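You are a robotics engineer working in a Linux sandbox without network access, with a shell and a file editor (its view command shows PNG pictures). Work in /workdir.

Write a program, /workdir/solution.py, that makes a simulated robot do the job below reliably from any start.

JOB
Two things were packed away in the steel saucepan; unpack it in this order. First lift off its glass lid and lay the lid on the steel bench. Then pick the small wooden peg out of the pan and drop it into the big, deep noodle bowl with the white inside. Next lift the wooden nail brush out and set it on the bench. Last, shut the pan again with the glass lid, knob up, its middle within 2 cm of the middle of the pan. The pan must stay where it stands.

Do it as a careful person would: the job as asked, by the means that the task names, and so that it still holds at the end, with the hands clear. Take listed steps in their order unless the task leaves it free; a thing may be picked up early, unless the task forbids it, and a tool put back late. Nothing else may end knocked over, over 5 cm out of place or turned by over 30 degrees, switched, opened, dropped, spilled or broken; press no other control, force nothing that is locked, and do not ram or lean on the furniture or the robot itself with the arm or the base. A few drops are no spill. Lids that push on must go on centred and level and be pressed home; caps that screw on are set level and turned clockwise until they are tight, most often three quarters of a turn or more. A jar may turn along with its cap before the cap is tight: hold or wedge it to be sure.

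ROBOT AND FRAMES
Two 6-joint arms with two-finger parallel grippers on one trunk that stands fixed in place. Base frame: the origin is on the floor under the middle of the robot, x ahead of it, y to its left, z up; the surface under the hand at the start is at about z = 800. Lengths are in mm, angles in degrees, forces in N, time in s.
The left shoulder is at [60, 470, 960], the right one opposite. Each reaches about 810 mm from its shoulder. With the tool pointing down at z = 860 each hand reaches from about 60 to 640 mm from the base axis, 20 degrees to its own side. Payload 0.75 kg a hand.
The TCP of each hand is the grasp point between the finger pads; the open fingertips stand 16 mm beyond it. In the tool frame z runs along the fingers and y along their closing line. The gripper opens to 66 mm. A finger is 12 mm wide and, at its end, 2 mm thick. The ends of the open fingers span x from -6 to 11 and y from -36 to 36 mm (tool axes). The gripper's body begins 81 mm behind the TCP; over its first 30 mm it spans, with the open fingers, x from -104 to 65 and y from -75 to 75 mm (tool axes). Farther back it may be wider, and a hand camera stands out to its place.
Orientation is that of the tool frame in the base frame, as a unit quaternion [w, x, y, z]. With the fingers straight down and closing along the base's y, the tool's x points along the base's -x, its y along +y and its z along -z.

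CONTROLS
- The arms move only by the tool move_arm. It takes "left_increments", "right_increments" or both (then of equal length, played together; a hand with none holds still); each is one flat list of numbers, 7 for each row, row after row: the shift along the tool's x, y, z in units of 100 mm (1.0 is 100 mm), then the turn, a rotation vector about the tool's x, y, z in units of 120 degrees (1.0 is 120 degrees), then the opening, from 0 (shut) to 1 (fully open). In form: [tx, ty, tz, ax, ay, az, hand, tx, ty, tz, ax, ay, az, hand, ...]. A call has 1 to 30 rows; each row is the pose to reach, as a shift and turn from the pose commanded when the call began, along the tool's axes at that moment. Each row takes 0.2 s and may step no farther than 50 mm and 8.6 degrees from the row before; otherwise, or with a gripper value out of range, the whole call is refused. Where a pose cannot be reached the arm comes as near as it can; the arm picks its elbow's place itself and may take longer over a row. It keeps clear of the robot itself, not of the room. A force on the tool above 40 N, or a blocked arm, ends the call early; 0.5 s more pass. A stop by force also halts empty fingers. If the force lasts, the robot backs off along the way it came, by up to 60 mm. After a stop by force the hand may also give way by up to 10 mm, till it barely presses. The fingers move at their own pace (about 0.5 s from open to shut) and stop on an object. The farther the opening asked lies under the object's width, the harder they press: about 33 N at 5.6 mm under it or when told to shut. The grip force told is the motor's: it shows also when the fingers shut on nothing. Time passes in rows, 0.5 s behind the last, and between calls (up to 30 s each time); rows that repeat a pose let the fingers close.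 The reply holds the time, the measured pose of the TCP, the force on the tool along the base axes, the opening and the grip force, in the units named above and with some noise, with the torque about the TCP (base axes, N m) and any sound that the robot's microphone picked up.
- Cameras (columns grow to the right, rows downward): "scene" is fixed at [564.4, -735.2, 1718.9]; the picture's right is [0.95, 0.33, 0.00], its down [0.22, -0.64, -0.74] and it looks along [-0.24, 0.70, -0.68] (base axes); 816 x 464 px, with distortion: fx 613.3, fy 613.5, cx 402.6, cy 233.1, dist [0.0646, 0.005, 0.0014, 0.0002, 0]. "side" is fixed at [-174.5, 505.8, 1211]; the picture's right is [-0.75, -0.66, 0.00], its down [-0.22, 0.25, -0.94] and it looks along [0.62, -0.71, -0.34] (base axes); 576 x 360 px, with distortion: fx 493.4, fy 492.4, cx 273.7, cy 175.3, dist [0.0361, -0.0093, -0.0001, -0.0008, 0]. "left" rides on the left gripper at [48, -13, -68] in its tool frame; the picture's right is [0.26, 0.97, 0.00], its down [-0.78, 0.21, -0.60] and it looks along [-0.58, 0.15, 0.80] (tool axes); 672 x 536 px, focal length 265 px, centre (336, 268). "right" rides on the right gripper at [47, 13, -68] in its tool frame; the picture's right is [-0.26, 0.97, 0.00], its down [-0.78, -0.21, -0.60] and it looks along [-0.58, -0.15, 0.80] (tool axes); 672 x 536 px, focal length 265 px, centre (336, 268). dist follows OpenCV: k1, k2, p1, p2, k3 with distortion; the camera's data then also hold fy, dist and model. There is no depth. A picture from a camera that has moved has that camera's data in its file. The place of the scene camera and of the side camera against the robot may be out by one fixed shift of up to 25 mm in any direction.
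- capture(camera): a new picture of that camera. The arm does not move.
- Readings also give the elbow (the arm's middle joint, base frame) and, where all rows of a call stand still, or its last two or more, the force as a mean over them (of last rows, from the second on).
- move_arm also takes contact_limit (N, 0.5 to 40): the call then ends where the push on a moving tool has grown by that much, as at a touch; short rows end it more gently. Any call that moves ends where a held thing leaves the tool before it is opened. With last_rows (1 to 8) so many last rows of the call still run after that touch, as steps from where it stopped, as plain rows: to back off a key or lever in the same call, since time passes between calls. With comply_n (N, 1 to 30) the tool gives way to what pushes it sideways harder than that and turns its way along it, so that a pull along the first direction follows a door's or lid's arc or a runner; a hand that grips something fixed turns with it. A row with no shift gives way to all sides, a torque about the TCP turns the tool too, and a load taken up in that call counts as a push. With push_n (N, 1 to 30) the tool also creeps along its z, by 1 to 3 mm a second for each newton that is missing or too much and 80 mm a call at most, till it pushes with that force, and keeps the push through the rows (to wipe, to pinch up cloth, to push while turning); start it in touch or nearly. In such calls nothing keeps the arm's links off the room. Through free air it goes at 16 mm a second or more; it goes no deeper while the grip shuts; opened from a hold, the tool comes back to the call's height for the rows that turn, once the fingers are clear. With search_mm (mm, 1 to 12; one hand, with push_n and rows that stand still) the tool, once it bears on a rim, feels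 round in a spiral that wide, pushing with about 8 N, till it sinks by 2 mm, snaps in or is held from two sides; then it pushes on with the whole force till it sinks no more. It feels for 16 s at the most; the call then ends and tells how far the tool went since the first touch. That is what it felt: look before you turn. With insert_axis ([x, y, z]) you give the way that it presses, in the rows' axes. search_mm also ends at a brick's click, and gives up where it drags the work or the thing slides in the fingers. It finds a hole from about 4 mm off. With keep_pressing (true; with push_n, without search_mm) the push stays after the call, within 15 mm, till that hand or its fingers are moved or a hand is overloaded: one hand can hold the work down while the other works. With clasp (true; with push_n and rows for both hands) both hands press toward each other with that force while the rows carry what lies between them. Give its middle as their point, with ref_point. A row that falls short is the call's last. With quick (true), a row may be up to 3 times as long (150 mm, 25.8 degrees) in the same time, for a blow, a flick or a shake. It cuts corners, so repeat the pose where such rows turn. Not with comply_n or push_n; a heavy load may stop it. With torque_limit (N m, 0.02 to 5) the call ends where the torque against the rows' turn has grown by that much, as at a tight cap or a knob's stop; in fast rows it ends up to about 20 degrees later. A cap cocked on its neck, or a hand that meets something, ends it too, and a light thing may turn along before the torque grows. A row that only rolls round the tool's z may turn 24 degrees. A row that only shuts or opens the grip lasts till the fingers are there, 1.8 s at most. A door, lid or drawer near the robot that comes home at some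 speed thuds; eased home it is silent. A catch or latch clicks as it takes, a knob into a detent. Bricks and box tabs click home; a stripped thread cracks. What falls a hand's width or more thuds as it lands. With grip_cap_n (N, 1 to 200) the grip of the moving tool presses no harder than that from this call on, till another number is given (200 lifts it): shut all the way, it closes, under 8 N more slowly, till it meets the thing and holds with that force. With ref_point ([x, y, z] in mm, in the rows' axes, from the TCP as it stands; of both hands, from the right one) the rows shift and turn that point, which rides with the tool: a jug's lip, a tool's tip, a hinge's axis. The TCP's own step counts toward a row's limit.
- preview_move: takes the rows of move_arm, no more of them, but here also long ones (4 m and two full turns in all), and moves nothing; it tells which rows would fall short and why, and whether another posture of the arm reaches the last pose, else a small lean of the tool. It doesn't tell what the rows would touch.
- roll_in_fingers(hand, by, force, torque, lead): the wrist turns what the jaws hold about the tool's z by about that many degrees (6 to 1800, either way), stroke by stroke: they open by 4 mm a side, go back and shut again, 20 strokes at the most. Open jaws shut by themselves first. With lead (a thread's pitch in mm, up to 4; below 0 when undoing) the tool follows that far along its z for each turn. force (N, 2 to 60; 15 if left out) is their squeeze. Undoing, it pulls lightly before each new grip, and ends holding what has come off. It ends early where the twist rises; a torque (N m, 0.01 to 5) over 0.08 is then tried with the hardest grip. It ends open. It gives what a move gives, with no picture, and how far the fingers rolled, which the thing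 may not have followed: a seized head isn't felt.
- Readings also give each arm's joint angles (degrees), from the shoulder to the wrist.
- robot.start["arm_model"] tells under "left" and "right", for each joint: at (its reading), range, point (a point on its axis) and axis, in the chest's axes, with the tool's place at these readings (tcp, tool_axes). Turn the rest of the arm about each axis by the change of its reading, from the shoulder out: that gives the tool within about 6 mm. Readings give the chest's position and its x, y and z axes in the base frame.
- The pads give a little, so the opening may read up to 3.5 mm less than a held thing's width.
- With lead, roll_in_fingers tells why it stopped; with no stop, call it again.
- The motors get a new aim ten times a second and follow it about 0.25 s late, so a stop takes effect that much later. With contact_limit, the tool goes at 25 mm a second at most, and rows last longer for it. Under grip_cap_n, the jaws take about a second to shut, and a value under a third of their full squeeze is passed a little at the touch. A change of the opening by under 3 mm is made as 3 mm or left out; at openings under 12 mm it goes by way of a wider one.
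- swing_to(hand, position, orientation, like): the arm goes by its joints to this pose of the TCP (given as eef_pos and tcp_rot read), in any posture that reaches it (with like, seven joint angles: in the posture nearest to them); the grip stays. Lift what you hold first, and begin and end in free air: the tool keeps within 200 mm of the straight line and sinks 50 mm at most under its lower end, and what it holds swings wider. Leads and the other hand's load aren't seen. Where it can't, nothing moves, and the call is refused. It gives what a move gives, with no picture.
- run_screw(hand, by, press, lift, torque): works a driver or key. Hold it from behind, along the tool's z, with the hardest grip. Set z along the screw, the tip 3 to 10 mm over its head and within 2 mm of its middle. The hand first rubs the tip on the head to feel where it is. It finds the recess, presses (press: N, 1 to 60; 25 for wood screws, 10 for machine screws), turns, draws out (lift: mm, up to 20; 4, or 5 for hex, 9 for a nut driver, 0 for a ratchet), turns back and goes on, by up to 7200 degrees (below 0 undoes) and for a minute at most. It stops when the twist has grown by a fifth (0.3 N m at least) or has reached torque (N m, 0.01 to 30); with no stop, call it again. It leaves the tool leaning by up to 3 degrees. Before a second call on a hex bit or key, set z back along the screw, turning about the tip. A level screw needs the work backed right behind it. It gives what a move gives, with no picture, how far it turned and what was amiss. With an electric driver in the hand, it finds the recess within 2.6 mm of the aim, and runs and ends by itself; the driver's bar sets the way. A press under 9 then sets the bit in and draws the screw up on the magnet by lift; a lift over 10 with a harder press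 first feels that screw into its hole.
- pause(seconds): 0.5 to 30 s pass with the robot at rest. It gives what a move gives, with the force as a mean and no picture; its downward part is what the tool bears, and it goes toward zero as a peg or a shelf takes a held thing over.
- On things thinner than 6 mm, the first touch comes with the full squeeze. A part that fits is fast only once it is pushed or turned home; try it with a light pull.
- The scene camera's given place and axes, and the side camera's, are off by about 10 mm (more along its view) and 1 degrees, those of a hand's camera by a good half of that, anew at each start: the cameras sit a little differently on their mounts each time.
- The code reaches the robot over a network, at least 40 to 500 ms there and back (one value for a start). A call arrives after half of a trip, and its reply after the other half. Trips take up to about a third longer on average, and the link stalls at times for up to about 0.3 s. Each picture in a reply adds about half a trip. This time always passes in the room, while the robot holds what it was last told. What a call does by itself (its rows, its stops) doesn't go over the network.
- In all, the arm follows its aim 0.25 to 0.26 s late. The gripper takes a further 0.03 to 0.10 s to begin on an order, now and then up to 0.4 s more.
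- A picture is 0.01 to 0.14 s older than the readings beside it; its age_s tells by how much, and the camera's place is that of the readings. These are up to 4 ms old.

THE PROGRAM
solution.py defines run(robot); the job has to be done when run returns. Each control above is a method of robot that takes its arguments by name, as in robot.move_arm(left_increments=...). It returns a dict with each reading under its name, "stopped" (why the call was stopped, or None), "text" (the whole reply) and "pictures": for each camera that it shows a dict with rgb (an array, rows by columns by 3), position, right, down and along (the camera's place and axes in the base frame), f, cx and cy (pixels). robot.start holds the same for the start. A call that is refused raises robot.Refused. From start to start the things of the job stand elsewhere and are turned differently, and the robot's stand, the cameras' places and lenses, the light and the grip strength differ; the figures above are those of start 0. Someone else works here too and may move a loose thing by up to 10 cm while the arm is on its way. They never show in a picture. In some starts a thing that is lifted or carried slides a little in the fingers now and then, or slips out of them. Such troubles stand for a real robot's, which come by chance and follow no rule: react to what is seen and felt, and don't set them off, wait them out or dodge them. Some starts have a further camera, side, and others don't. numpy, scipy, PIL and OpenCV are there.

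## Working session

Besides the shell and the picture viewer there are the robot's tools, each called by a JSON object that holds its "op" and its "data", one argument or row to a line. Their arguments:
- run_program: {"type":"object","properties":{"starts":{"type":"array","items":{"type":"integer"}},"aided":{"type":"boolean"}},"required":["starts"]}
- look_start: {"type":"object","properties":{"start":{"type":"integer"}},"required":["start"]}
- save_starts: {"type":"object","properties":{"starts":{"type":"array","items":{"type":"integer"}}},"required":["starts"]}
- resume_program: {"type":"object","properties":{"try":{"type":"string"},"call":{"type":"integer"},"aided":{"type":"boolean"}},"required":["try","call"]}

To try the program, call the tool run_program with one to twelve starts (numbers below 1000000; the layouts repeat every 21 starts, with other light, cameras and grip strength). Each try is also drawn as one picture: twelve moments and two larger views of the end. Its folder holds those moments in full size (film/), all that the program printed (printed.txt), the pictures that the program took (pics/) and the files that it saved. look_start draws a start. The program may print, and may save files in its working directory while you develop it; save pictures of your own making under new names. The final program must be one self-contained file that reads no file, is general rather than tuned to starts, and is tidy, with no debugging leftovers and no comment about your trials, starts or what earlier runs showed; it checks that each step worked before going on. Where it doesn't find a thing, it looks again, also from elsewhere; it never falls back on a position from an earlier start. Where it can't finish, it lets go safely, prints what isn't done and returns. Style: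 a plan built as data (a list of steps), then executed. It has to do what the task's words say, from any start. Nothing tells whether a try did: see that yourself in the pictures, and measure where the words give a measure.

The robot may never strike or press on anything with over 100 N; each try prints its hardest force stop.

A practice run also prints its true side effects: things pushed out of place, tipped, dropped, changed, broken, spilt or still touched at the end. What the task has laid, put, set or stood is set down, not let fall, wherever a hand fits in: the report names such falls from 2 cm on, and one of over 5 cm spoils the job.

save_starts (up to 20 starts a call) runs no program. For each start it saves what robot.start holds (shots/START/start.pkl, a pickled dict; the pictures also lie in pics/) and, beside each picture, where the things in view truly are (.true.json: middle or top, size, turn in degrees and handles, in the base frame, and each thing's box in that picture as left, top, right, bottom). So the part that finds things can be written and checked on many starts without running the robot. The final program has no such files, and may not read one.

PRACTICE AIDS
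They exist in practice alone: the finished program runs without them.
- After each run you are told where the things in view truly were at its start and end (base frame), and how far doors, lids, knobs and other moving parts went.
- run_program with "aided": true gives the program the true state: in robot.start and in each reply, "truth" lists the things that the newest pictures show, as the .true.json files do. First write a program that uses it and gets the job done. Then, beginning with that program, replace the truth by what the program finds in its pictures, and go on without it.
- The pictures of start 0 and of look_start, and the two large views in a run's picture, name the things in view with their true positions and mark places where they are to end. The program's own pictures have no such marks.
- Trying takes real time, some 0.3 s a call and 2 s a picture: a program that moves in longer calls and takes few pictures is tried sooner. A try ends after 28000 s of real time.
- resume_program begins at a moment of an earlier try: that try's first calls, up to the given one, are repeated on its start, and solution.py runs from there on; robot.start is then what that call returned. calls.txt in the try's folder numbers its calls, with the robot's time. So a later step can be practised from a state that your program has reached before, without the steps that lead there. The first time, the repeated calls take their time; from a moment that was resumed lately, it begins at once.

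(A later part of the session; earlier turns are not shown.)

```bash
cd /workdir; sed -n 1,330p solution.py
```

```text
"""Unpack the saucepan: lid to the bench, peg into the bowl, brush to the bench, lid back on.

Lengths are in mm and angles in degrees, in the base frame unless said otherwise.
"""
from collections import namedtuple
from itertools import dropwhile, product

import cv2
import numpy as np
from scipy.ndimage import map_coordinates, maximum_filter
from scipy.spatial.transform import Rotation

BENCH_Z = 800.0
UP = np.array([0.0, 0.0, 1.0])


# ---------------------------------------------------------------- geometry

def norm(vector):
    return float(np.linalg.norm(vector))


def unit(vectors):
    return vectors / (np.linalg.norm(vectors, axis=-1, keepdims=True) + 1e-9)


def apart(a, b):
    """Distance between two points as seen from above."""
    return norm(np.subtract(a[:2], b[:2]))


def at_height(point, z):
    return np.array([point[0], point[1], z], float)


def turn(vector):
    return Rotation.from_rotvec(vector, degrees=True).as_matrix()


def turn_vector(matrix):
    return Rotation.from_matrix(matrix).as_rotvec(degrees=True)


def angle_between(a, b):
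    return float(np.degrees(np.arctan2(norm(np.cross(a, b)), np.dot(a, b))))


def turn_between(a, b):
    """The shortest turn that takes direction a to direction b."""
    return turn(unit(np.cross(a, b)) * angle_between(a, b))


def heading(vector):
    return float(np.degrees(np.arctan2(vector[1], vector[0])))


def direction(yaw):
    return np.array([np.cos(np.radians(yaw)), np.sin(np.radians(yaw)), 0.0])


def wrap(angle):
    return (angle + 180) % 360 - 180


# ---------------------------------------------------------------- pictures

# Where a thing was seen, which way it points, how well the picture fits it (0 to 1), and in what shape.
Sighting = namedtuple("Sighting", "centre axis quality shape", defaults=[None])


def sample(image, pixels):
    return map_coordinates(image, [pixels[..., 1], pixels[..., 0]], order=1, mode="nearest")


def curve_normals(curve):
    tangent = unit(np.gradient(curve, axis=0))
    return np.c_[tangent[:, 1], -tangent[:, 0]]


class View:
    """A hand camera's picture with the camera's place and its right, down and along axes."""

    def __init__(self, picture, eye, axes):
        self.eye, self.axes = eye, axes
        self.focal = picture["f"]
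        self.centre = np.array([picture["cx"], picture["cy"]]) - 0.5
        rgb = cv2.GaussianBlur(np.asarray(picture["rgb"], np.float32), (0, 0), 0.8) + 20
        self.light = np.log(rgb.mean(axis=2))
        tints = (np.log(rgb[..., 0] / rgb[..., channel]) for channel in (1, 2))
        self.redness, self.warmth = (tint - np.median(tint) for tint in tints)  # against the steel all around
        self.clear = np.zeros_like(self.light)
        self.clear[3:-3, 3:-3] = 1

    def project(self, points):
        local = (points - self.eye) @ self.axes.T
        return local[..., :2] / np.maximum(local[..., 2:], 1.0) * self.focal + self.centre

    def hide(self, polygon):
        """Leave out of account what lies behind a polygon in space."""
        corners = [np.clip(self.project(polygon), -9999, 9999).astype(np.int32)]
        cv2.fillPoly(self.clear, corners, 0)
        cv2.polylines(self.clear, corners, True, 0, 7)

    def contour(self, points, count):
        """Points all round the outline of a convex body."""
        hull = cv2.convexHull(self.project(points).astype(np.float32), returnPoints=False).ravel()
        loop = points[np.r_[hull, hull[0]]]
        run = np.r_[0, np.cumsum(np.linalg.norm(np.diff(self.project(loop), axis=0), axis=1))]
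        return np.transpose([np.interp(np.arange(count) / count * run[-1], run, values) for values in loop.T])

    def shows(self, points):
        return sample(self.clear, self.project(points)) > 0.5


class TopView:
    """A square of a level plane around a point, resampled from a view."""

    def __init__(self, view, middle, reach, cell):
        steps = np.arange(-round(reach / cell), round(reach / cell) + 1) * cell
        x, y = np.meshgrid(steps, steps)
        self.points = middle + np.dstack([x, y, np.zeros_like(x)])
        self.pixels = np.clip(view.project(self.points), -9, 9999).astype(np.float32)
        self.clear = self.of(view.clear) > 0.99

    def of(self, image):
        return cv2.remap(image, self.pixels, None, cv2.INTER_LINEAR, borderMode=cv2.BORDER_REPLICATE)


def nearest_edges(image, pixels, normals, signs, reach):
    """Offsets along the normals to the likeliest edges, and where there is one.

    A sign of 1 asks for an edge that brightens along the normal, -1 darkens, 0 either.
    """
    steps = np.arange(-reach - 1.5, reach + 1.51, 0.5)
    profile = sample(image, pixels[:, None] + steps[:, None] * normals[:, None])
    slope = (profile[:, 4:] - profile[:, :-4]) / 2
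    slope = np.where(signs[:, None] == 0, abs(slope), slope * signs[:, None])
    before, here, after, steps = slope[:, :-2], slope[:, 1:-1], slope[:, 2:], steps[3:-3]
    merit = (here >= before) * (here > after) * (here > 0.02) * np.minimum(here, 0.06 + 0.1 * here)
    merit *= np.exp(-0.5 * (steps / reach) ** 2)
    best = np.arange(len(pixels)), merit.argmax(axis=1)
    bend = np.minimum(before[best] - 2 * here[best] + after[best], -1e-9)
    found = merit[best] > 0
    return np.where(found, steps[best[1]] + (before[best] - after[best]) / bend / 4, 0.0), found


def fit_outline(view, outline, signs, values, spread, reaches, by_colour=False):
    """Tune values till the pixel curves outline(values) lie on the picture's edges.

    The values are expected within spread of zero. Also tells which curve points met an edge.
    """
    values, spread = np.array(values, float), np.asarray(spread, float)
    for reach in reaches:
        curves = outline(values)
        pixels = np.vstack(curves)
        normals = np.vstack([curve_normals(curve) for curve in curves])
        offsets, found = nearest_edges(view.warmth if by_colour else view.light, pixels, normals,
                                       np.repeat(signs, [len(curve) for curve in curves]), reach)
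        found &= sample(view.clear, pixels) > 0.5
        effect = np.stack([((np.vstack(outline(values + step)) - pixels) * normals).sum(axis=1) / 0.05
                           for step in 0.05 * np.eye(len(values))], axis=1)
        misses = offsets
        for _ in range(5):
            weighted = effect.T * found / (1 + (misses / max(0.7, reach / 3)) ** 2)
            change = np.linalg.solve(weighted @ effect + np.diag(4 / spread ** 2),
                                     weighted @ offsets - 4 * values / spread ** 2)
            misses = offsets - effect @ change
        values += change
    return values, found & (abs(misses) < 1.5)


# ---------------------------------------------------------------- round things

# A ring of a round thing: its radius, its height over the first ring, the rounding of its
# edge, and 1 where it is darker than what surrounds it.
Ring = namedtuple("Ring", "radius height rounding sign")

LID_RINGS = (Ring(14.0, 0.0, 6.1, 1), Ring(89.3, -42.0, 0.0, 0), Ring(81.3, -38.8, 0.0, 0))
PAN_RINGS = (Ring(82.3, 0.0, 0.0, 0), Ring(87.3, 87.2, 1.5, 0))
BOWL_RINGS = (Ring(92.0, 0.0, 1.5, 0),)

SPOKES = np.array([direction(yaw) for yaw in range(0, 360, 5)])


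def ring_outline(ring, centre, axis, eye):
    """Points of a ring's outline as seen from the eye."""
    spokes = SPOKES @ turn_between(UP, axis).T
    core = centre + ring.height * axis + ring.radius * spokes
    along = np.roll(spokes, -len(spokes) // 4, axis=0)
    return (core + ring.rounding * unit(np.cross(along, eye - core)))[::-1]


def ring_candidates(view, ring, near, reach, count):
    """The likeliest centres of a level ring within reach of a point, at about its height."""
    radius = ring.radius + ring.rounding
    cell = max(1.0, (view.eye[2] - near[2]) / 160)
    top = TopView(view, near, reach + 1.2 * radius, cell)
    down, right = np.gradient(cv2.GaussianBlur(top.of(view.light), (0, 0), 0.7))
    slope = right + 1j * down
    order, full = (1, 0.15) if ring.sign else (2, 0.04)
    field = np.exp(1j * order * np.angle(slope)) * np.minimum(abs(slope) / full, 1) * top.clear
    span = np.arange(-int(1.2 * radius / cell) - 2, int(1.2 * radius / cell) + 3)
    spot = span + 1j * span[:, None]
    votes = []
    for scale in (0.94, 0.97, 1.0, 1.03, 1.06):
        band = np.exp(-0.5 * ((abs(spot) - scale * radius / cell) / 1.2) ** 2)
        kernel = np.exp(1j * order * np.angle(spot)) * band / band.sum()
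        votes.append(sum(cv2.filter2D(part(field).copy(), -1, part(kernel).copy(), borderType=cv2.BORDER_CONSTANT)
                         for part in (np.real, np.imag)))
    votes = np.max(votes, axis=0) * (np.linalg.norm(top.points - near, axis=2) <= reach)
    peaks = (votes == maximum_filter(votes, int(12 / cell) | 1)) & (votes > 0.1)
    return top.points[peaks][np.argsort(-votes[peaks])[:count]]


def fit_round(view, rings, centre, axis, lean):
    """Fit a round thing whose first ring is near the centre; its axis may be off by the lean."""
    def outline(values, parts=rings):
        pose = centre + values[:3], turn([*values[3:], 0]) @ axis
        return [view.project(ring_outline(ring, *pose, view.eye)) for ring in parts]

    signs = [ring.sign for ring in rings]
    first, _ = fit_outline(view, lambda values: outline(values, rings[:1]), signs[:1], np.zeros(5),
                           (20, 20, 6, 2, 2), (12, 8, 5, 3))
    tilts = [np.zeros(3)] + [tilt * direction(yaw) for tilt in range(5, lean + 1, 5)
                             for yaw in range(0, 360, 300 // tilt)]
    reach = max(7, round(6 * view.focal / (norm(centre - view.eye) + 30)))
    fits = []
    for tilt in tilts:
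        values, met = fit_outline(view, outline, signs, [*first[:3], *tilt[:2]], (20, 20, 8, lean, lean),
                                  (reach, 7, 5, 3, 2))
        shown = sample(view.clear, np.array(outline(values))).sum(axis=1)
        shares = met.reshape(len(rings), -1).sum(axis=1) / np.maximum(shown, 0.4 * len(SPOKES))
        quality = (shares.mean() + shares.min()) / 2
        fits.append(Sighting(centre + values[:3], turn([*values[3:], 0]) @ axis, quality, rings))
    return max(fits, key=lambda fit: fit.quality)


def find_round(view, rings, near, reach, lean):
    """Fits of a round thing whose first ring is within reach of a point, at about its height."""
    return [fit_round(view, rings, centre, UP, lean) for centre in ring_candidates(view, rings[0], near, reach, 3)]


def is_white_inside(view, bowl):
    inside = np.vstack([bowl.centre + radius * SPOKES for radius in (40, 55, 70, 82)])
    light = sample(view.light, view.project(inside[view.shows(inside)]))
    return len(light) > 60 and np.median(light) > min(np.log(130), np.median(view.light) + np.log(1.4))


# ---------------------------------------------------------------- wooden things and free bench

Bar = namedtuple("Bar", "length width height")

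PEG, PEG_ON_EDGE = Bar(72.0, 14.5, 10.0), Bar(72.0, 10.0, 13.0)
BRUSH_HEIGHT = 34.0

# The ways the brush can lie, each as its roll about its length.
UPRIGHT, ON_SIDE, ON_BACK = 0, 85, 180

# Points on the brush's rounded wood and on its bristles, from its middle, with its back up.
WOOD = np.array([[36 * np.sign(spoke[0]), 6.7 * np.sign(spoke[1]), 8 + 6 * face]
                 + (8 + 3 * np.cos(edge)) * spoke + 3 * face * np.sin(edge) * UP
                 for spoke in SPOKES[1::3] for edge in np.radians([0, 30, 60, 90]) for face in (1, -1)])
BRISTLES = np.array(list(product((-39, 39), (-12, 12), (-16, -2))))


def bar_scores(warmth, clear, length, width, fringe):
    """How well a bar along the rows, warmer in colour than all around it, fits at each cell."""
    def mean(image, along, across):
        return cv2.blur(image, (int(along) | 1, int(across) | 1))

    def contrast(shift):
        return np.tanh((inner - np.roll(beside, shift, 0)) / 0.2) * clear * np.roll(clear, shift, 0)

    inner, beside, gap = mean(warmth, 3, width - 1), mean(warmth, 3, 3), round(width / 2 + fringe)
    sides = np.minimum(contrast(gap), contrast(-gap))
    beyond, gap = mean(np.maximum(sides, 0), length / 4, 1), round(0.7 * length)
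    return mean(sides, length, 1) - 0.4 * (np.roll(beyond, gap, 1) + np.roll(beyond, -gap, 1))


def bar_candidates(view, bar, near, reach, count):
    """The likeliest places of a bar whose middle is within reach of a point, at about its height."""
    top = TopView(view, near, reach + bar.length, 1.0)
    warmth, clear = top.of(view.warmth), top.clear.astype(np.float32)
    allowed = np.linalg.norm(top.points - near, axis=2) <= reach
    middle, slope = (len(warmth) - 1) / 2, (view.eye - near) / (view.eye - near)[2]
    found, chosen = [], []
    for yaw in range(0, 180, 3):
        along, across = direction(yaw), direction(yaw + 90)
        warp = cv2.getRotationMatrix2D((middle, middle), yaw, 1.0)
        scores = allowed * bar_scores(*(cv2.warpAffine(image, warp, image.shape) for image in (warmth, clear)),
                                      bar.length, bar.width, 3 + bar.height / 2 * abs(slope @ across))
        for row, column in np.argwhere((scores > 0.15) & (scores == cv2.dilate(scores, np.ones((25, 25))))):
            centre = near + (column - middle) * along + (row - middle) * across
            found.append(Sighting(centre, along, float(scores[row, column]), bar))
    for candidate in sorted(found, key=lambda candidate: -candidate.quality):
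        if len(chosen) < count and all(apart(candidate.centre, other.centre) > 20 for other in chosen):
            chosen.append(candidate)
    return chosen


def fit_peg(view, peg):
    """Fit the peg to a likely place, with its axis pointing away from the notch in its tail."""
    def outline(values):
        return [view.project(peg.centre + values[:3] + contour @ turn([0, 0, values[3]]).T)]

    def spine(way):
        return view.project(middle + np.arange(7, 30, 2)[:, None] * way)

    corners = np.array(list(product((-0.5, 0.5), repeat=3))) * peg.shape @ turn([0, 0, heading(peg.axis)]).T
    contour = view.contour(peg.centre + corners, 80) - peg.centre
    scale = view.focal / norm(peg.centre - view.eye)
    reaches = (max(4, round(4 * scale)), 4, 3, 2)
    values, met = max((fit_outline(view, outline, [-1], [*(along * peg.axis), 0], (15, 15, 6, 10), reaches, True)
                       for along in (0, -6, 6, -12, 12)), key=lambda fit: fit[1].sum())
    middle, axis, pixels = peg.centre + values[:3], turn([0, 0, values[3]]) @ peg.axis, outline(values)[0]
    outward = max(1.5, scale) * curve_normals(pixels)
    contrast = np.tanh((sample(view.warmth, pixels - outward) - sample(view.warmth, pixels + outward)) / 0.15)
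    axis = max(axis, -axis, key=lambda way: sample(view.warmth, spine(way)).mean())
    quality = (peg.quality + met.mean() + contrast.mean()) / 3 - unlike_wood(view, spine(axis))
    sight = middle + peg.shape.height / 2 * UP - view.eye
    return Sighting(view.eye + sight * (1 - values[2] / sight[2]), axis, quality, peg.shape)


def unlike_wood(view, pixels):
    """How far some pixels are from having the one even colour of pale wood."""
    warmth = sample(view.warmth, pixels)
    off_hue = abs(np.median(sample(view.redness, pixels) - 0.34 * warmth))
    return warmth.std() + 4 * max(off_hue - 0.025, 0) + 2 * max(np.median(warmth) - 0.5, 0)
```

```bash
cd /workdir/runs/039_start58833; sed -n 105,225p calls.txt | cut -c1-170; ls pics | tr '\n' ' '
```

```text
105 198.2 s move_arm
106 201.2 s move_arm
107 201.3 s capture
108 207.6 s move_arm
109 207.7 s capture
110 212.3 s move_arm
111 213.4 s move_arm
112 214.4 s move_arm
113 214.5 s capture
114 218.2 s move_arm
115 218.3 s capture
116 222.8 s move_arm
117 223.8 s move_arm
118 224.9 s move_arm
119 225.9 s move_arm
120 227.1 s move_arm
121 228.2 s move_arm
122 229.2 s move_arm
123 230.2 s move_arm
124 231.2 s move_arm
125 232.2 s move_arm
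126 233.3 s move_arm
127 234.3 s move_arm
128 235.3 s move_arm
129 236.7 s move_arm
130 241.5 s move_arm
131 245.0 s move_arm
132 246.2 s move_arm
133 247.4 s move_arm
134 250.5 s move_arm
135 250.7 s capture
136 257.0 s move_arm
137 257.1 s capture
138 260.8 s move_arm
139 261.8 s move_arm
140 261.9 s capture
141 266.7 s move_arm
142 266.8 s capture
143 271.2 s move_arm
144 272.7 s move_arm
145 273.7 s move_arm
146 274.7 s move_arm
147 275.7 s move_arm
148 276.8 s move_arm
149 277.8 s move_arm
150 278.8 s move_arm
151 279.8 s move_arm
152 280.8 s move_arm
153 281.9 s move_arm
154 283.3 s move_arm
155 286.6 s move_arm
156 287.8 s move_arm
157 289.5 s move_arm
158 291.0 s move_arm
159 291.1 s capture
160 297.2 s move_arm
161 297.4 s capture
162 301.3 s move_arm
163 302.3 s move_arm
164 303.3 s move_arm
165 303.4 s capture
166 307.7 s move_arm
167 308.7 s move_arm
168 308.8 s capture
169 312.4 s move_arm
170 313.5 s move_arm
171 314.5 s move_arm
172 315.5 s move_arm
173 316.7 s move_arm
174 317.7 s move_arm
175 318.8 s move_arm
176 319.8 s move_arm
177 320.8 s move_arm
178 321.8 s move_arm
179 322.8 s move_arm
180 323.8 s move_arm
181 325.1 s move_arm
182 326.1 s move_arm
183 327.5 s move_arm
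184 332.4 s move_arm
185 338.3 s move_arm
186 340.7 s move_arm
187 341.8 s move_arm
188 342.8 s move_arm
189 343.8 s move_arm
190 344.9 s move_arm
191 345.9 s move_arm
192 346.9 s move_arm
193 347.9 s move_arm
194 348.9 s move_arm
195 350.0 s move_arm
196 352.2 s move_arm
197 354.5 s move_arm
198 357.5 s move_arm
199 357.6 s capture
200 361.1 s capture
201 366.9 s move_arm
202 367.9 s move_arm
203 368.1 s capture
204 372.7 s move_arm
205 373.7 s move_arm
206 374.7 s move_arm
207 374.8 s capture
208 379.1 s move_arm
209 380.1 s move_arm
210 381.4 s move_arm
211 382.4 s move_arm
212 383.4 s move_arm
213 384.4 s move_arm
214 385.4 s move_arm
215 386.4 s move_arm
216 387.4 s move_arm
217 388.4 s move_arm
218 389.5 s move_arm
219 390.5 s move_arm
220 391.9 s move_arm
221 393.8 s move_arm
222 400.6 s move_arm
223 402.6 s move_arm
224 403.9 s move_arm
225 404.9 s move_arm
000_left.json 000_left.png 000_right.json 000_right.png 000_scene.json 000_scene.png 000_side.json 000_side.png 005_left.json 005_left.png 008_left.json 008_left.png 011_left.json 011_left.png 014_left.json 014_left.png 017_left.json 017_left.png 019_left.json 019_left.png 023_right.json 023_right.png 026_right.json 026_right.png 028_right.json 028_right.png 030_right.json 030_right.png 033_right.json 033_right.png 035_right.json 035_right.png 039_left.json 039_left.png 042_left.json 042_left.png 045_left.json 045_left.png 048_left.json 048_left.png 085_left.json 085_left.png 088_left.json 088_left.png 089_left.json 089_left.png 090_left.json 090_left.png 093_left.json 093_left.png 096_left.json 096_left.png 117_left.json 117_left.png 119_left.json 119_left.png 121_left.json 121_left.png 129_right.json 129_right.png 132_left.json 132_left.png 135_left.json 135_left.png 139_left.json 139_left.png 141_left.json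 141_left.png 164_left.json 164_left.png 166_left.json 166_left.png 169_left.json 169_left.png 172_left.json 172_left.png 190_left.json 190_left.png 193_left.json 193_left.png 197_left.json 197_left.png 200_left.json 200_left.png 234_left.json 234_left.png 235_left.json 235_left.png 238_left.json 238_left.png 243_left.json 243_left.png 282_left.json 282_left.png 285_left.json 285_left.png 287_left.json 287_left.png 291_left.json 291_left.png 294_left.json 294_left.png 309_left.json 309_left.png 311_left.json 311_left.png 326_left.json 326_left.png 327_left.json 327_left.png 
```

```bash
cd /workdir; sed -n 330,800p solution.py
```

```text
def find_peg(view, floor, reach):
    """Fits of the peg's top, where it lies within reach of a point on a floor."""
    return [fit_peg(view, peg) for bar in (PEG, PEG_ON_EDGE)
            for peg in bar_candidates(view, bar, floor + bar.height / 2 * UP, reach, 4)]


def brush_rotation(yaw, roll):
    return turn([0, 0, yaw]) @ turn([roll, 0, 0])


def bristle_mismatch(view, middle, rotation):
    """The share of lines along the brush that look bristly where they should not, or the reverse."""
    toward = view.eye - middle
    across, offsets = unit(np.cross(rotation[:, 0], toward)), np.arange(-26.0, 27, 2)
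    lines = middle + np.arange(-30, 30, 1.5)[:, None, None] * rotation[:, 0] + offsets[:, None] * across
    light = sample(view.light, view.project(lines))
    roughness = np.median(abs(light[:-4] - 2 * light[2:-2] + light[4:]), axis=0) * norm(toward)
    wood, bristles = ((offsets > min(part)) & (offsets < max(part))
                      for part in (WOOD @ rotation.T @ across, BRISTLES @ rotation.T @ across))
    return np.mean(abs(np.clip((roughness - 5) / 8, 0, 1) - (bristles & ~(wood & (toward @ rotation[:, 2] > 0)))))


def wood_contour(view, middle, rotation):
    """Points round the brush's wood where it borders on the background, in the brush's own frame."""
    loop = view.contour(middle + WOOD @ rotation.T, 100)
    if (view.eye - middle) @ rotation[:, 2] < 0:
        bristles = cv2.convexHull(view.project(middle + BRISTLES @ rotation.T).astype(np.float32))
        loop = loop[[cv2.pointPolygonTest(bristles, tuple(pixel), False) < 0 for pixel in view.project(loop)]]
    return (loop - middle) @ rotation


def fit_brush(view, wood, yaw, roll):
    """Fit the brush to a likely place of its wood."""
    def outline(values):
        return [view.project(middle + values[:3] + contour @ brush_rotation(yaw + values[3], roll + values[4]).T)]

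    middle = wood.centre - brush_rotation(yaw, roll) @ WOOD.mean(axis=0)
    contour = wood_contour(view, middle, brush_rotation(yaw, roll))
    reaches = (max(5, round(5 * view.focal / norm(middle - view.eye))), 5, 3, 2)
    spread = (15, 15, 3, 10, 7 if roll == ON_SIDE else 3)
    values, met = max((fit_outline(view, outline, [0], [*(along * wood.axis), 0, 0], spread, reaches)
                       for along in (0, -7, 7)), key=lambda fit: fit[1].sum())
    share = met.sum() / max(sample(view.clear, outline(values)[0]).sum(), 0.7 * len(met))
    mismatch = bristle_mismatch(view, middle + values[:3], brush_rotation(yaw + values[3], roll + values[4]))
    quality = 0.8 * share + 0.2 * wood.quality - 0.5 * mismatch - abs(values[2]) / 80
    return Sighting(middle + values[:3] + BRUSH_HEIGHT / 2 * UP, direction(yaw + values[3]), quality, roll)


def find_brush(view, floor, reach):
    """Fits of the brush's top, where it lies within reach of a point on a floor."""
    fits = []
    for roll in (UPRIGHT, ON_SIDE, ON_BACK):
        wood = WOOD @ brush_rotation(0, roll).T
        near = floor + (BRUSH_HEIGHT / 2 + wood[:, 2].mean()) * UP
        fits += [fit_brush(view, candidate, heading(candidate.axis) + about, roll)
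                 for candidate in bar_candidates(view, Bar(*np.ptp(wood, axis=0)), near, reach, 3)
                 for about in ((0, 180) if roll == ON_SIDE else (0,))]
    return fits


def bench_room(view, middle, reach):
    """Points of the bench around the middle, and the radius of bare bench about each."""
    cell = 2.0
    top = TopView(view, at_height(middle, BENCH_Z), reach, cell)
    edges = np.zeros(view.light.shape, np.uint8)
    for channel, gain in ((view.light, 1000), (view.warmth, 1500)):
        smooth = cv2.GaussianBlur(channel, (0, 0), 1.0)
        down, right = np.gradient(gain * (smooth - cv2.GaussianBlur(channel, (0, 0), 6.0)))
        edges |= cv2.Canny(right.astype(np.int16), down.astype(np.int16), 18, 40, L2gradient=True)
    _, labels, stats, _ = cv2.connectedComponentsWithStats(edges)
    long_enough = stats[:, 2:4].max(axis=1) > 20 * view.focal / (view.eye[2] - BENCH_Z)
    edges = cv2.dilate(edges * long_enough[labels], np.ones((7, 7)))
    bare = ((top.of(edges) == 0) & top.clear).astype(np.uint8)
    _, labels, stats, _ = cv2.connectedComponentsWithStats(1 - bare)
    bare[(stats[:, 2:4].max(axis=1) * cell < 56)[labels]] = 1  # water marks
    wide = cv2.morphologyEx(bare, cv2.MORPH_OPEN, np.ones((13, 13)))
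    count, labels, stats, _ = cv2.connectedComponentsWithStats(wide)
    if count > 1:
        bare = (labels == 1 + stats[1:, cv2.CC_STAT_AREA].argmax()).astype(np.uint8)
    return top.points, cell * cv2.distanceTransform(np.pad(bare, 1), cv2.DIST_L2, 5)[1:-1, 1:-1]


# ---------------------------------------------------------------- arms

class Setback(Exception):
    """An attempt went wrong in a way that another attempt may mend."""


class Unfinished(Exception):
    """A step cannot be done."""


FULL_GAP, EMPTY_GAP = 66.0, 4.0
TIP = np.array([2.5, 0.0, 16.0])  # between the fingertips, in the tool frame
WRIST = np.array([0.0, 0.0, -200.0])
ARM_LENGTH = 606.0  # from shoulder to wrist
WRIST_REACH = 550.0  # farther from the shoulder, joint friction reads as a large force
DOWN = np.diag([-1.0, 1.0, -1.0])
ELBOW_UP = [0.0, -30.0, 0.0, 110.0, 0.0, 100.0, 0.0]
JOINTS = [0, 1, 3, 4, 5, 6]  # those of the seven readings that move
JOINT_LAG = np.radians([0.05, 0.65, 0.45, 0.1, 0.25, 0.15])  # by which friction holds a joint back


def hand_rotation(yaw, pointing=-UP):
    """The tool turned by yaw from closing along y, then leant till it points the given way."""
    return turn_between(-UP, pointing) @ turn([0, 0, yaw]) @ DOWN


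def hand_yaw(rotation):
    return heading(-turn_between(rotation[:, 2], -UP) @ rotation[:, 0])


def on_fingers(points, gap):
    """Points given from one finger's inner face, placed on each of the fingers in the tool frame."""
    return [(np.array(points, float) + [0, gap / 2, 0]) * [1, side, 1] for side in (-1, 1)]


def finger_edges(gap):
    """The edges of the fingers that stand out against the background in the hand's camera."""
    ends = [[[13.8, 14.5, -14], [7.3, 2.5, 16]], [[7.3, 0, 16], [-2.3, 0, 16]], [[-2.3, 0, 16], [-16, 3.7, -24]]]
    return [np.linspace(*edge, count)[1:-1] for finger in on_fingers(ends, gap)
            for edge, count in zip(finger, (26, 11, 26))]


def finger_shadows(gap):
    return on_fingers([[16, 19, -25], [7.3, 2.5, 16], [7.3, 0, 16], [-2.3, 0, 16],
                       [-26, 6, -54], [10, 50, -60], [22, 40, -40]], gap)


def hand_hull(gap):
    """Points on the outside of the fingers, the gripper's body, its bracket and its camera."""
    fingers = on_fingers([[7, 3, 16], [-3, 3, 16], [14, 15, -14], [-13, 15, -14], [-13, 0, -14], [21, 26, -45],
                          [-23, 26, -45], [22, 28, -62], [-25, 28, -62], [22, 28, -78], [-25, 28, -78]], gap)
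    body = on_fingers([[30, 75, -81], [0, 75, -81], [-30, 75, -81], [-70, 25, -85], [-104, 25, -95],
                       [56, 22, -64], [65, 22, -81]], 0)
    return np.vstack(fingers + body)


def in_short_steps(pose, aims):
    """The aims that follow on a pose, with more of them between where one row would not get there."""
    for aim in aims:
        shift, twist = aim[0] - pose[0], turn_vector(aim[1] @ pose[1].T)
        count = int(max(norm(shift) / 48, norm(twist) / 8.2)) + 1
        for share in np.arange(1, count + 1) / count:
            yield pose[0] + share * shift, turn(share * twist) @ pose[1]
        pose = aim


class Arm:
    """One arm with its gripper and camera."""

    def __init__(self, robot, side):
        self.robot, self.side = robot, side
        start, model = robot.start, robot.start["arm_model"][side]
        chest = np.array(start["chest position"])
        self.pivots = np.array(model["point"])[JOINTS] + chest
        self.hinges = unit(np.array(model["axis"])[JOINTS])
        self.home = np.array(model["tcp"]) + chest, Rotation.from_matrix(np.transpose(model["tool_axes"])).as_matrix()
        self.shoulder = self.pivots[1]
        self.outward = np.sign(self.shoulder[1])
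        self.zero, self.lag, self.tilt = np.array(model["at"])[JOINTS], np.zeros(6), np.zeros(3)
        self.read(start)
        self.gap_asked = min(self.gap, FULL_GAP)
        self.holding = None
        mirror = np.diag([1.0, self.outward, 1.0])
        axes = [[0.2562, 0.9666, 0.0], [-0.7757, 0.2054, -0.5968], [-0.5769, 0.153, 0.8024]]
        self.stated_mount = (mirror @ [47.6, -12.7, -68.0],
                             np.diag([self.outward, 1.0, 1.0]) @ Rotation.from_matrix(axes).as_matrix() @ mirror)
        self.mount, self.mount_quality = self.stated_mount, 0.0
        if side in start["pictures"]:
            self.calibrate(start["pictures"][side])

    # Kinematics, with the joint angles counted from those at the start.

    def pose_at(self, joints):
        rotation, shift, hinges, pivots = np.eye(3), np.zeros(3), [], []
        for hinge, pivot, bend in zip(self.hinges, self.pivots, turn(self.hinges * np.degrees(joints)[:, None])):
            hinges.append(rotation @ hinge)
            pivots.append(rotation @ pivot + shift)
            rotation, shift = rotation @ bend, shift + rotation @ (pivot - bend @ pivot)
        position = rotation @ self.home[0] + shift
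        jacobian = np.hstack([np.cross(hinges, position - np.array(pivots)), hinges]).T
        return position, rotation @ self.home[1], jacobian

    def joints_for(self, position, rotation, joints):
        for _ in range(6):
            here, turned, jacobian = self.pose_at(joints)
            miss = np.r_[position - here, np.radians(turn_vector(rotation @ turned.T))]
            joints = joints + np.clip(np.linalg.lstsq(jacobian, miss, rcond=None)[0], -0.2, 0.2)
        return joints

    def bearing(self, point):
        return heading(point - self.shoulder)

    def overreach(self, positions, rotations):
        return np.linalg.norm(positions + rotations @ WRIST - self.shoulder, axis=-1) - WRIST_REACH

    def strain(self, positions, rotations):
        """How far tool poses overstretch the arm, and bend its wrist too little or too much."""
        wrist = positions + rotations @ WRIST - self.shoulder
        span = np.linalg.norm(wrist, axis=-1)
        forearm = np.arcsin(wrist[..., 2] / span) - np.arccos(np.minimum(span / ARM_LENGTH, 1))
        tool = np.arctan2(rotations[..., 2, 2], (rotations[..., :2, 2] * unit(wrist[..., :2])).sum(axis=-1))
        return np.maximum(span - WRIST_REACH, 0) + np.maximum(abs(np.degrees(forearm - tool) - 70) - 50, 0)

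    def askew(self, position):
        """The turn from how the hand is read to how it truly stands."""
        return turn(turn([0, 0, self.bearing(position)]) @ self.tilt)

    def true_up(self, seen, true):
        """Learn the hand's tilt from a direction as its camera saw it and as it truly is."""
        self.tilt += turn_vector(turn_between(seen, true)) @ turn([0, 0, self.bearing(self.position)])
        self.rotation = self.askew(self.position) @ self.pose_at(self.joints)[1]

    # Moving.

    def read(self, reply):
        rotation = Rotation.from_quat(np.roll(reply[f"{self.side}_tcp_rot"], -1)).as_matrix()
        self.position = np.array(reply[f"{self.side}_eef_pos"], float)
        self.rotation = self.askew(self.position) @ rotation
        self.force = np.array(reply[f"{self.side}_ft_force"], float)
        self.gap = reply[f"{self.side}_finger_gap"]
        rough = np.radians(np.array(reply[f"{self.side}_joint angles"])[JOINTS] - self.zero)
        self.joints = self.joints_for(self.position, rotation, rough)

    def follow_up(self, reply, position, rotation):
        """Take in the reply to a command that aimed at a pose."""
        self.read(reply)
        self.lag = np.clip(self.joints_for(position, rotation, self.joints) - self.joints, -0.1, 0.1)
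        if reply["stopped"] or any("out of reach" in name for name in reply):
            self.lag = np.zeros(6)
        if reply["stopped"]:
            raise Setback(reply["stopped"])

    def check_arrival(self, position):
        if norm(position - self.position) > 45:
            raise Setback(f"the {self.side} hand did not get to where it was sent")

    def aim(self):
        """The pose that the arm is being told to hold."""
        return self.pose_at(self.joints + self.lag)[:2]

    def play(self, aims):
        """Command one pose after the other."""
        position, rotation = self.aim()
        aims = list(in_short_steps((position, rotation), aims))
        for first in range(0, len(aims), 30):
            rows = [[*(rotation.T @ (there - position) / 100), *(turn_vector(rotation.T @ turned) / 120),
                     self.gap_asked / FULL_GAP] for there, turned in aims[first:first + 30]]
            reply = self.robot.move_arm(**{f"{self.side}_increments": np.ravel(rows).tolist()})
            position, rotation = aims[first:first + 30][-1]
            self.follow_up(reply, position, rotation)

    def swing(self, position, rotation):
        """Go by the joints, ending with the elbow up. A straight line may fold a stretched arm the wrong way."""
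        orientation = np.roll(Rotation.from_matrix(rotation).as_quat(), 1)
        reply = self.robot.swing_to(hand=self.side, position=position.tolist(), orientation=orientation.tolist(),
                                    like=ELBOW_UP)
        self.follow_up(reply, position, rotation)
        self.check_arrival(position)

    def move(self, position, rotation=None, speed=200.0):
        """Go in a straight line, leading each joint by what friction will hold it back."""
        rotation = self.rotation if rotation is None else rotation
        yaws = [self.bearing(place) + wrap(hand_yaw(turned) - self.bearing(place))
                for place, turned in ((self.position, self.rotation), (position, rotation))]
        swing = abs(yaws[1] - yaws[0]) + angle_between(self.rotation[:, 2], rotation[:, 2])
        count = int(np.ceil(1.25 * max(norm(position - self.position) / (0.2 * speed), swing / 6.5, 0.1)))
        joints, lag, run, aims = self.joints, self.lag, np.zeros(6), []
        for time in np.arange(1, count + 1) / count:
            share = time * (0.5 + 1.5 * time - time ** 2)
            pointing = unit(self.rotation[:, 2] * (1 - share) + rotation[:, 2] * share)
            there = self.position + share * (position - self.position)
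            turned = self.askew(there).T @ hand_rotation(yaws[0] + share * (yaws[1] - yaws[0]), pointing)
            step = self.joints_for(there, turned, joints) - joints
            way = np.sign(step)
            needed = way * np.clip(way * lag, JOINT_LAG, JOINT_LAG + 0.012)
            lag = lag + np.clip((needed - lag) * np.minimum(abs(step) / 0.003, 1), -0.025, 0.025)
            run = np.where(run * step > 0, run + step, step)
            joints = joints + step
            lead = self.pose_at(joints)[2] @ lag
            aims.append((there + lead[:3], turn(np.degrees(lead[3:])) @ turned))
        self.play(aims + aims[-1:])
        sliding = np.sign(run) * (run + self.joints - joints) > 0.004
        self.lag = np.where(sliding, np.sign(run) * JOINT_LAG, self.lag)
        self.check_arrival(position)

    def settle(self, position, rotation=None, speed=200.0, within=2.0):
        """Move, and correct till the readings agree."""
        rotation = self.rotation if rotation is None else rotation
        for _ in range(4):
            self.move(position, rotation, speed)
            if norm(position - self.position) <= within:
                break

    def nudge(self, shift):
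        position, rotation = self.aim()
        self.play([(position + shift, rotation)] * 2)

    def touch_down(self, goal, way=-UP):
        """Creep along a way to the goal. Where the hand stalls on something before, ease off and tell so."""
        step = 2.5
        left, forces = [np.dot(goal - self.position, way)], [self.force[2]]
        while left[-1] > step / 2 and len(left) * step < left[0] + 30:
            aside = goal - self.position - left[-1] * way
            self.nudge(step * way + np.clip(aside / 2, -1, 1))
            left.append(np.dot(goal - self.position, way))
            forces.append(self.force[2])
            if len(left) > 2:
                stall = 2 * step - (left[-3] - left[-1])
                if forces[-1] > 22 or (stall > 2.5 and forces[-1] > max(10, forces[-3] + 4)):
                    self.play([self.pose_at(self.joints)[:2]] * 2)
                    return True
        return False

    def set_gap(self, gap):
        self.gap_asked = min(gap, FULL_GAP)
        self.play([self.aim()] * 3)

    # Seeing.

    def calibrate(self, picture):
        """Find how the camera sits on the hand from where the open fingers show in its picture."""
        if self.gap < FULL_GAP - 2 or self.mount_quality > 0.95:
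            return
        eye, axes = self.stated_mount
        view, edges, signs = View(picture, eye, axes), finger_edges(self.gap), np.repeat([1, -1], 3)
        outward = np.vstack([3 * sign * curve_normals(view.project(edge)) for edge, sign in zip(edges, signs)])
        shifts = np.array(list(product(np.arange(-18, 18.1, 1.5), repeat=3)))
        pixels = view.project(np.vstack(edges) - shifts[:, None])
        contrast = np.clip(sample(view.light, pixels + outward) - sample(view.light, pixels - outward), -0.4, 0.4)

        def outline(values):
            return [view.project(eye + (edge - eye - values[:3]) @ turn(values[3:]).T) for edge in edges]

        values, met = fit_outline(view, outline, signs, [*shifts[contrast.mean(axis=1).argmax()], 0, 0, 0],
                                  (30, 30, 30, 1.5, 1.5, 1.5), (8, 5, 3, 2))
        if met.mean() > max(self.mount_quality, 0.6):
            self.mount, self.mount_quality = (eye + values[:3], axes @ turn(values[3:])), met.mean()

    def look(self):
        picture = self.robot.capture(camera=self.side)["pictures"][self.side]
        self.calibrate(picture)
        stated = Rotation.from_matrix([picture["right"], picture["down"], picture["along"]]).as_matrix()
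        rotation = stated.T @ self.stated_mount[1]
        position = picture["position"] - rotation @ self.stated_mount[0]
        rotation = self.askew(position) @ rotation
        view = View(picture, position + rotation @ self.mount[0], self.mount[1] @ rotation.T)
        for shadow in finger_shadows(self.gap):
            view.hide(position + shadow @ rotation.T)
        return view


# ---------------------------------------------------------------- the job

PAN_FLOOR_Z = BENCH_Z + 9
PAN_RADIUS, PAN_DEPTH = 84.0, 90.0
BOWL_RIM_Z = BENCH_Z + 85
KNOB_OVER_FOOT = 53.0
KNOB_OVER_PAN_FLOOR = 135.5
TRAVEL_Z = BENCH_Z + 190  # at this height an empty hand clears all that stands on the bench's front
EASY_DROP_REACH, UTMOST_DROP_REACH = 750.0, 795.0  # from the shoulder to the bowl's middle
LIFTING_SPEED, CARRYING_SPEED = 40.0, 100.0
ATTEMPTS = 9
MOST_ROLLS = 5

LEAST_QUALITY = {"lid": 0.62, "pan": 0.6, "bowl": 0.75, "peg": 0.5, "brush": 0.56}
LEAST_QUALITY_ELSEWHERE = 0.62

# The opening to come down with, how deep the fingertips go under the sighted point, the slant
# that they may have, the gaps that the thing leaves when held, how far its foot is under the
# sighted point, and the room it needs.
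Grip = namedtuple("Grip", "opening depth slant gaps foot room")
GRIPS = {LID_RINGS: Grip(FULL_GAP, 12.5, 5, (30, 44), KNOB_OVER_FOOT, 105.0),
         PEG: Grip(30.0, 8.0, 16, (5, 21), PEG.height, 48.0),
         PEG_ON_EDGE: Grip(28.0, 11.0, 16, (5, 21), PEG_ON_EDGE.height, 48.0),
         UPRIGHT: Grip(52.0, 20.0, 24, (24, 46), BRUSH_HEIGHT, 68.0),
         ON_SIDE: Grip(50.0, 18.0, 20, (24, 46), BRUSH_HEIGHT, 68.0),
         ON_BACK: Grip(44.0, 13.0, 14, (18, 46), BRUSH_HEIGHT, 68.0)}

# An upright cone that the hand must keep off: the middle and the radius of its top, and by how much
# it narrows for each mm downward. Where it narrows at all it is a vessel, open from above.
Obstacle = namedtuple("Obstacle", "top radius flare")

# A tool pose, how awkward it is, and by how much the hand clears the obstacles in it.
Pose = namedtuple("Pose", "position rotation cost room")


def clearance(points, target, obstacle):
    """Distance of the points from an obstacle, below zero where they cut into it."""
    over = points[..., 2] - obstacle.top[2]
    out = (np.linalg.norm(points[..., :2] - obstacle.top[:2], axis=-1)
           - obstacle.radius - obstacle.flare * np.minimum(over, 0))
    if obstacle.flare and apart(target, obstacle.top) < obstacle.radius - 8:
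        out = -6 - out
    return np.hypot(np.maximum(out, 0), np.maximum(over, 0)) + np.minimum(np.maximum(out, over), 0)


class Job:
    """What has been seen of the things, and the actions that the plan is made of."""

    def __init__(self, robot):
        self.robot = robot
        self.arms = [Arm(robot, "left"), Arm(robot, "right")]
        self.seen = {}
        self.put_at = {}
        self.picked_at = None
        self.pan_stood_at = None
        self.rolls = 0

    # Choosing arms and poses.

    def nearest_arm(self, point):
        return min(self.arms, key=lambda arm: apart(arm.shoulder, point))

    def other_arm(self, arm):
        return self.arms[1 - self.arms.index(arm)]

    def grip(self, name):
        """How to grip a thing. Along the pan's wall the fingers slant, and get down round the peg only if less open."""
        thing, grip = self.seen[name], GRIPS[self.seen[name].shape]
        if name != "peg" or apart(thing.centre, self.seen["pan"].centre) > PAN_RADIUS:
            return grip
        off_middle = abs(np.cross(UP, thing.axis) @ (thing.centre - self.seen["pan"].centre))
        return grip._replace(opening=grip.opening - np.interp(off_middle, (44, 58), (0, 8)))

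    def obstacles(self, but):
        found = []
        for name, (centre, axis, _, _) in self.seen.items():
            if name == but:
                continue
            if name == "pan":
                found.append(Obstacle(centre + PAN_DEPTH * unit(axis + UP), 90, 0.04))
            elif name == "bowl":
                found.append(Obstacle(centre, 95, 0.35))
            elif name == "lid":
                found += [Obstacle(centre + 6 * axis, 20, 0), Obstacle(centre - 28 * axis, 90, 0)]
            elif name == "brush":
                found += [Obstacle(centre + along * axis, 17, 0) for along in (-30, -15, 0, 15, 30)]
        return found

    def hand_pose(self, arm, name, tips, yaws, rise, slant=30, upward=-UP):
        """The handiest tool pose with the fingertips at one of some points, best the first.

        It keeps off the other things, is in reach also when raised by rise, has one fingertip over
        the other by little more than the angle slant, and the tool's direction upward near the vertical.
        """
        tips = np.reshape(tips, (-1, 1, 1, 3))
        target = tips[0, 0, 0]
        bearing = arm.bearing(target)
        leans = np.array([lean * direction(bearing - 90 + way) for lean in range(0, 77, 4)
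                          for way in (range(0, 360, 20) if 0 < lean < 30 else [0])])
        rotations = turn(leans)[:, None] @ np.array([hand_rotation(yaw) for yaw in yaws])
        positions = tips - rotations @ TIP
        hull = positions[..., None, :] + hand_hull(self.grip(name).opening) @ rotations.swapaxes(-1, -2)
        room = np.min([clearance(hull, target, obstacle).min(axis=-1) for obstacle in self.obstacles(name)], axis=0)
        twist, slants = abs(wrap(np.array(yaws) - bearing)), np.degrees(np.arcsin(abs(rotations[..., 2, 1])))
        cost = (np.degrees(np.arccos(np.clip(rotations[..., 2, :] @ upward, -1, 1))) / 10
                + twist / 120 + np.maximum(twist - 140, 0)
                + 1.5 * slants / slant + np.maximum(slants - slant, 0) / 2
                + np.linalg.norm(tips - tips[0], axis=-1) / 8
                + np.maximum(arm.strain(positions, rotations), arm.strain(positions + rise * UP, rotations)) / 2
                + np.maximum(9 - room, 0) ** 2 / 12)
        best = np.unravel_index(cost.argmin(), cost.shape)
        return Pose(positions[best], rotations[best[1:]], cost[best], room[best])

    # Getting about.

    def rise(self, arm, height=TRAVEL_Z, speed=150.0):
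        """Go straight up, and near the top draw in as far as the arm's reach demands."""
```

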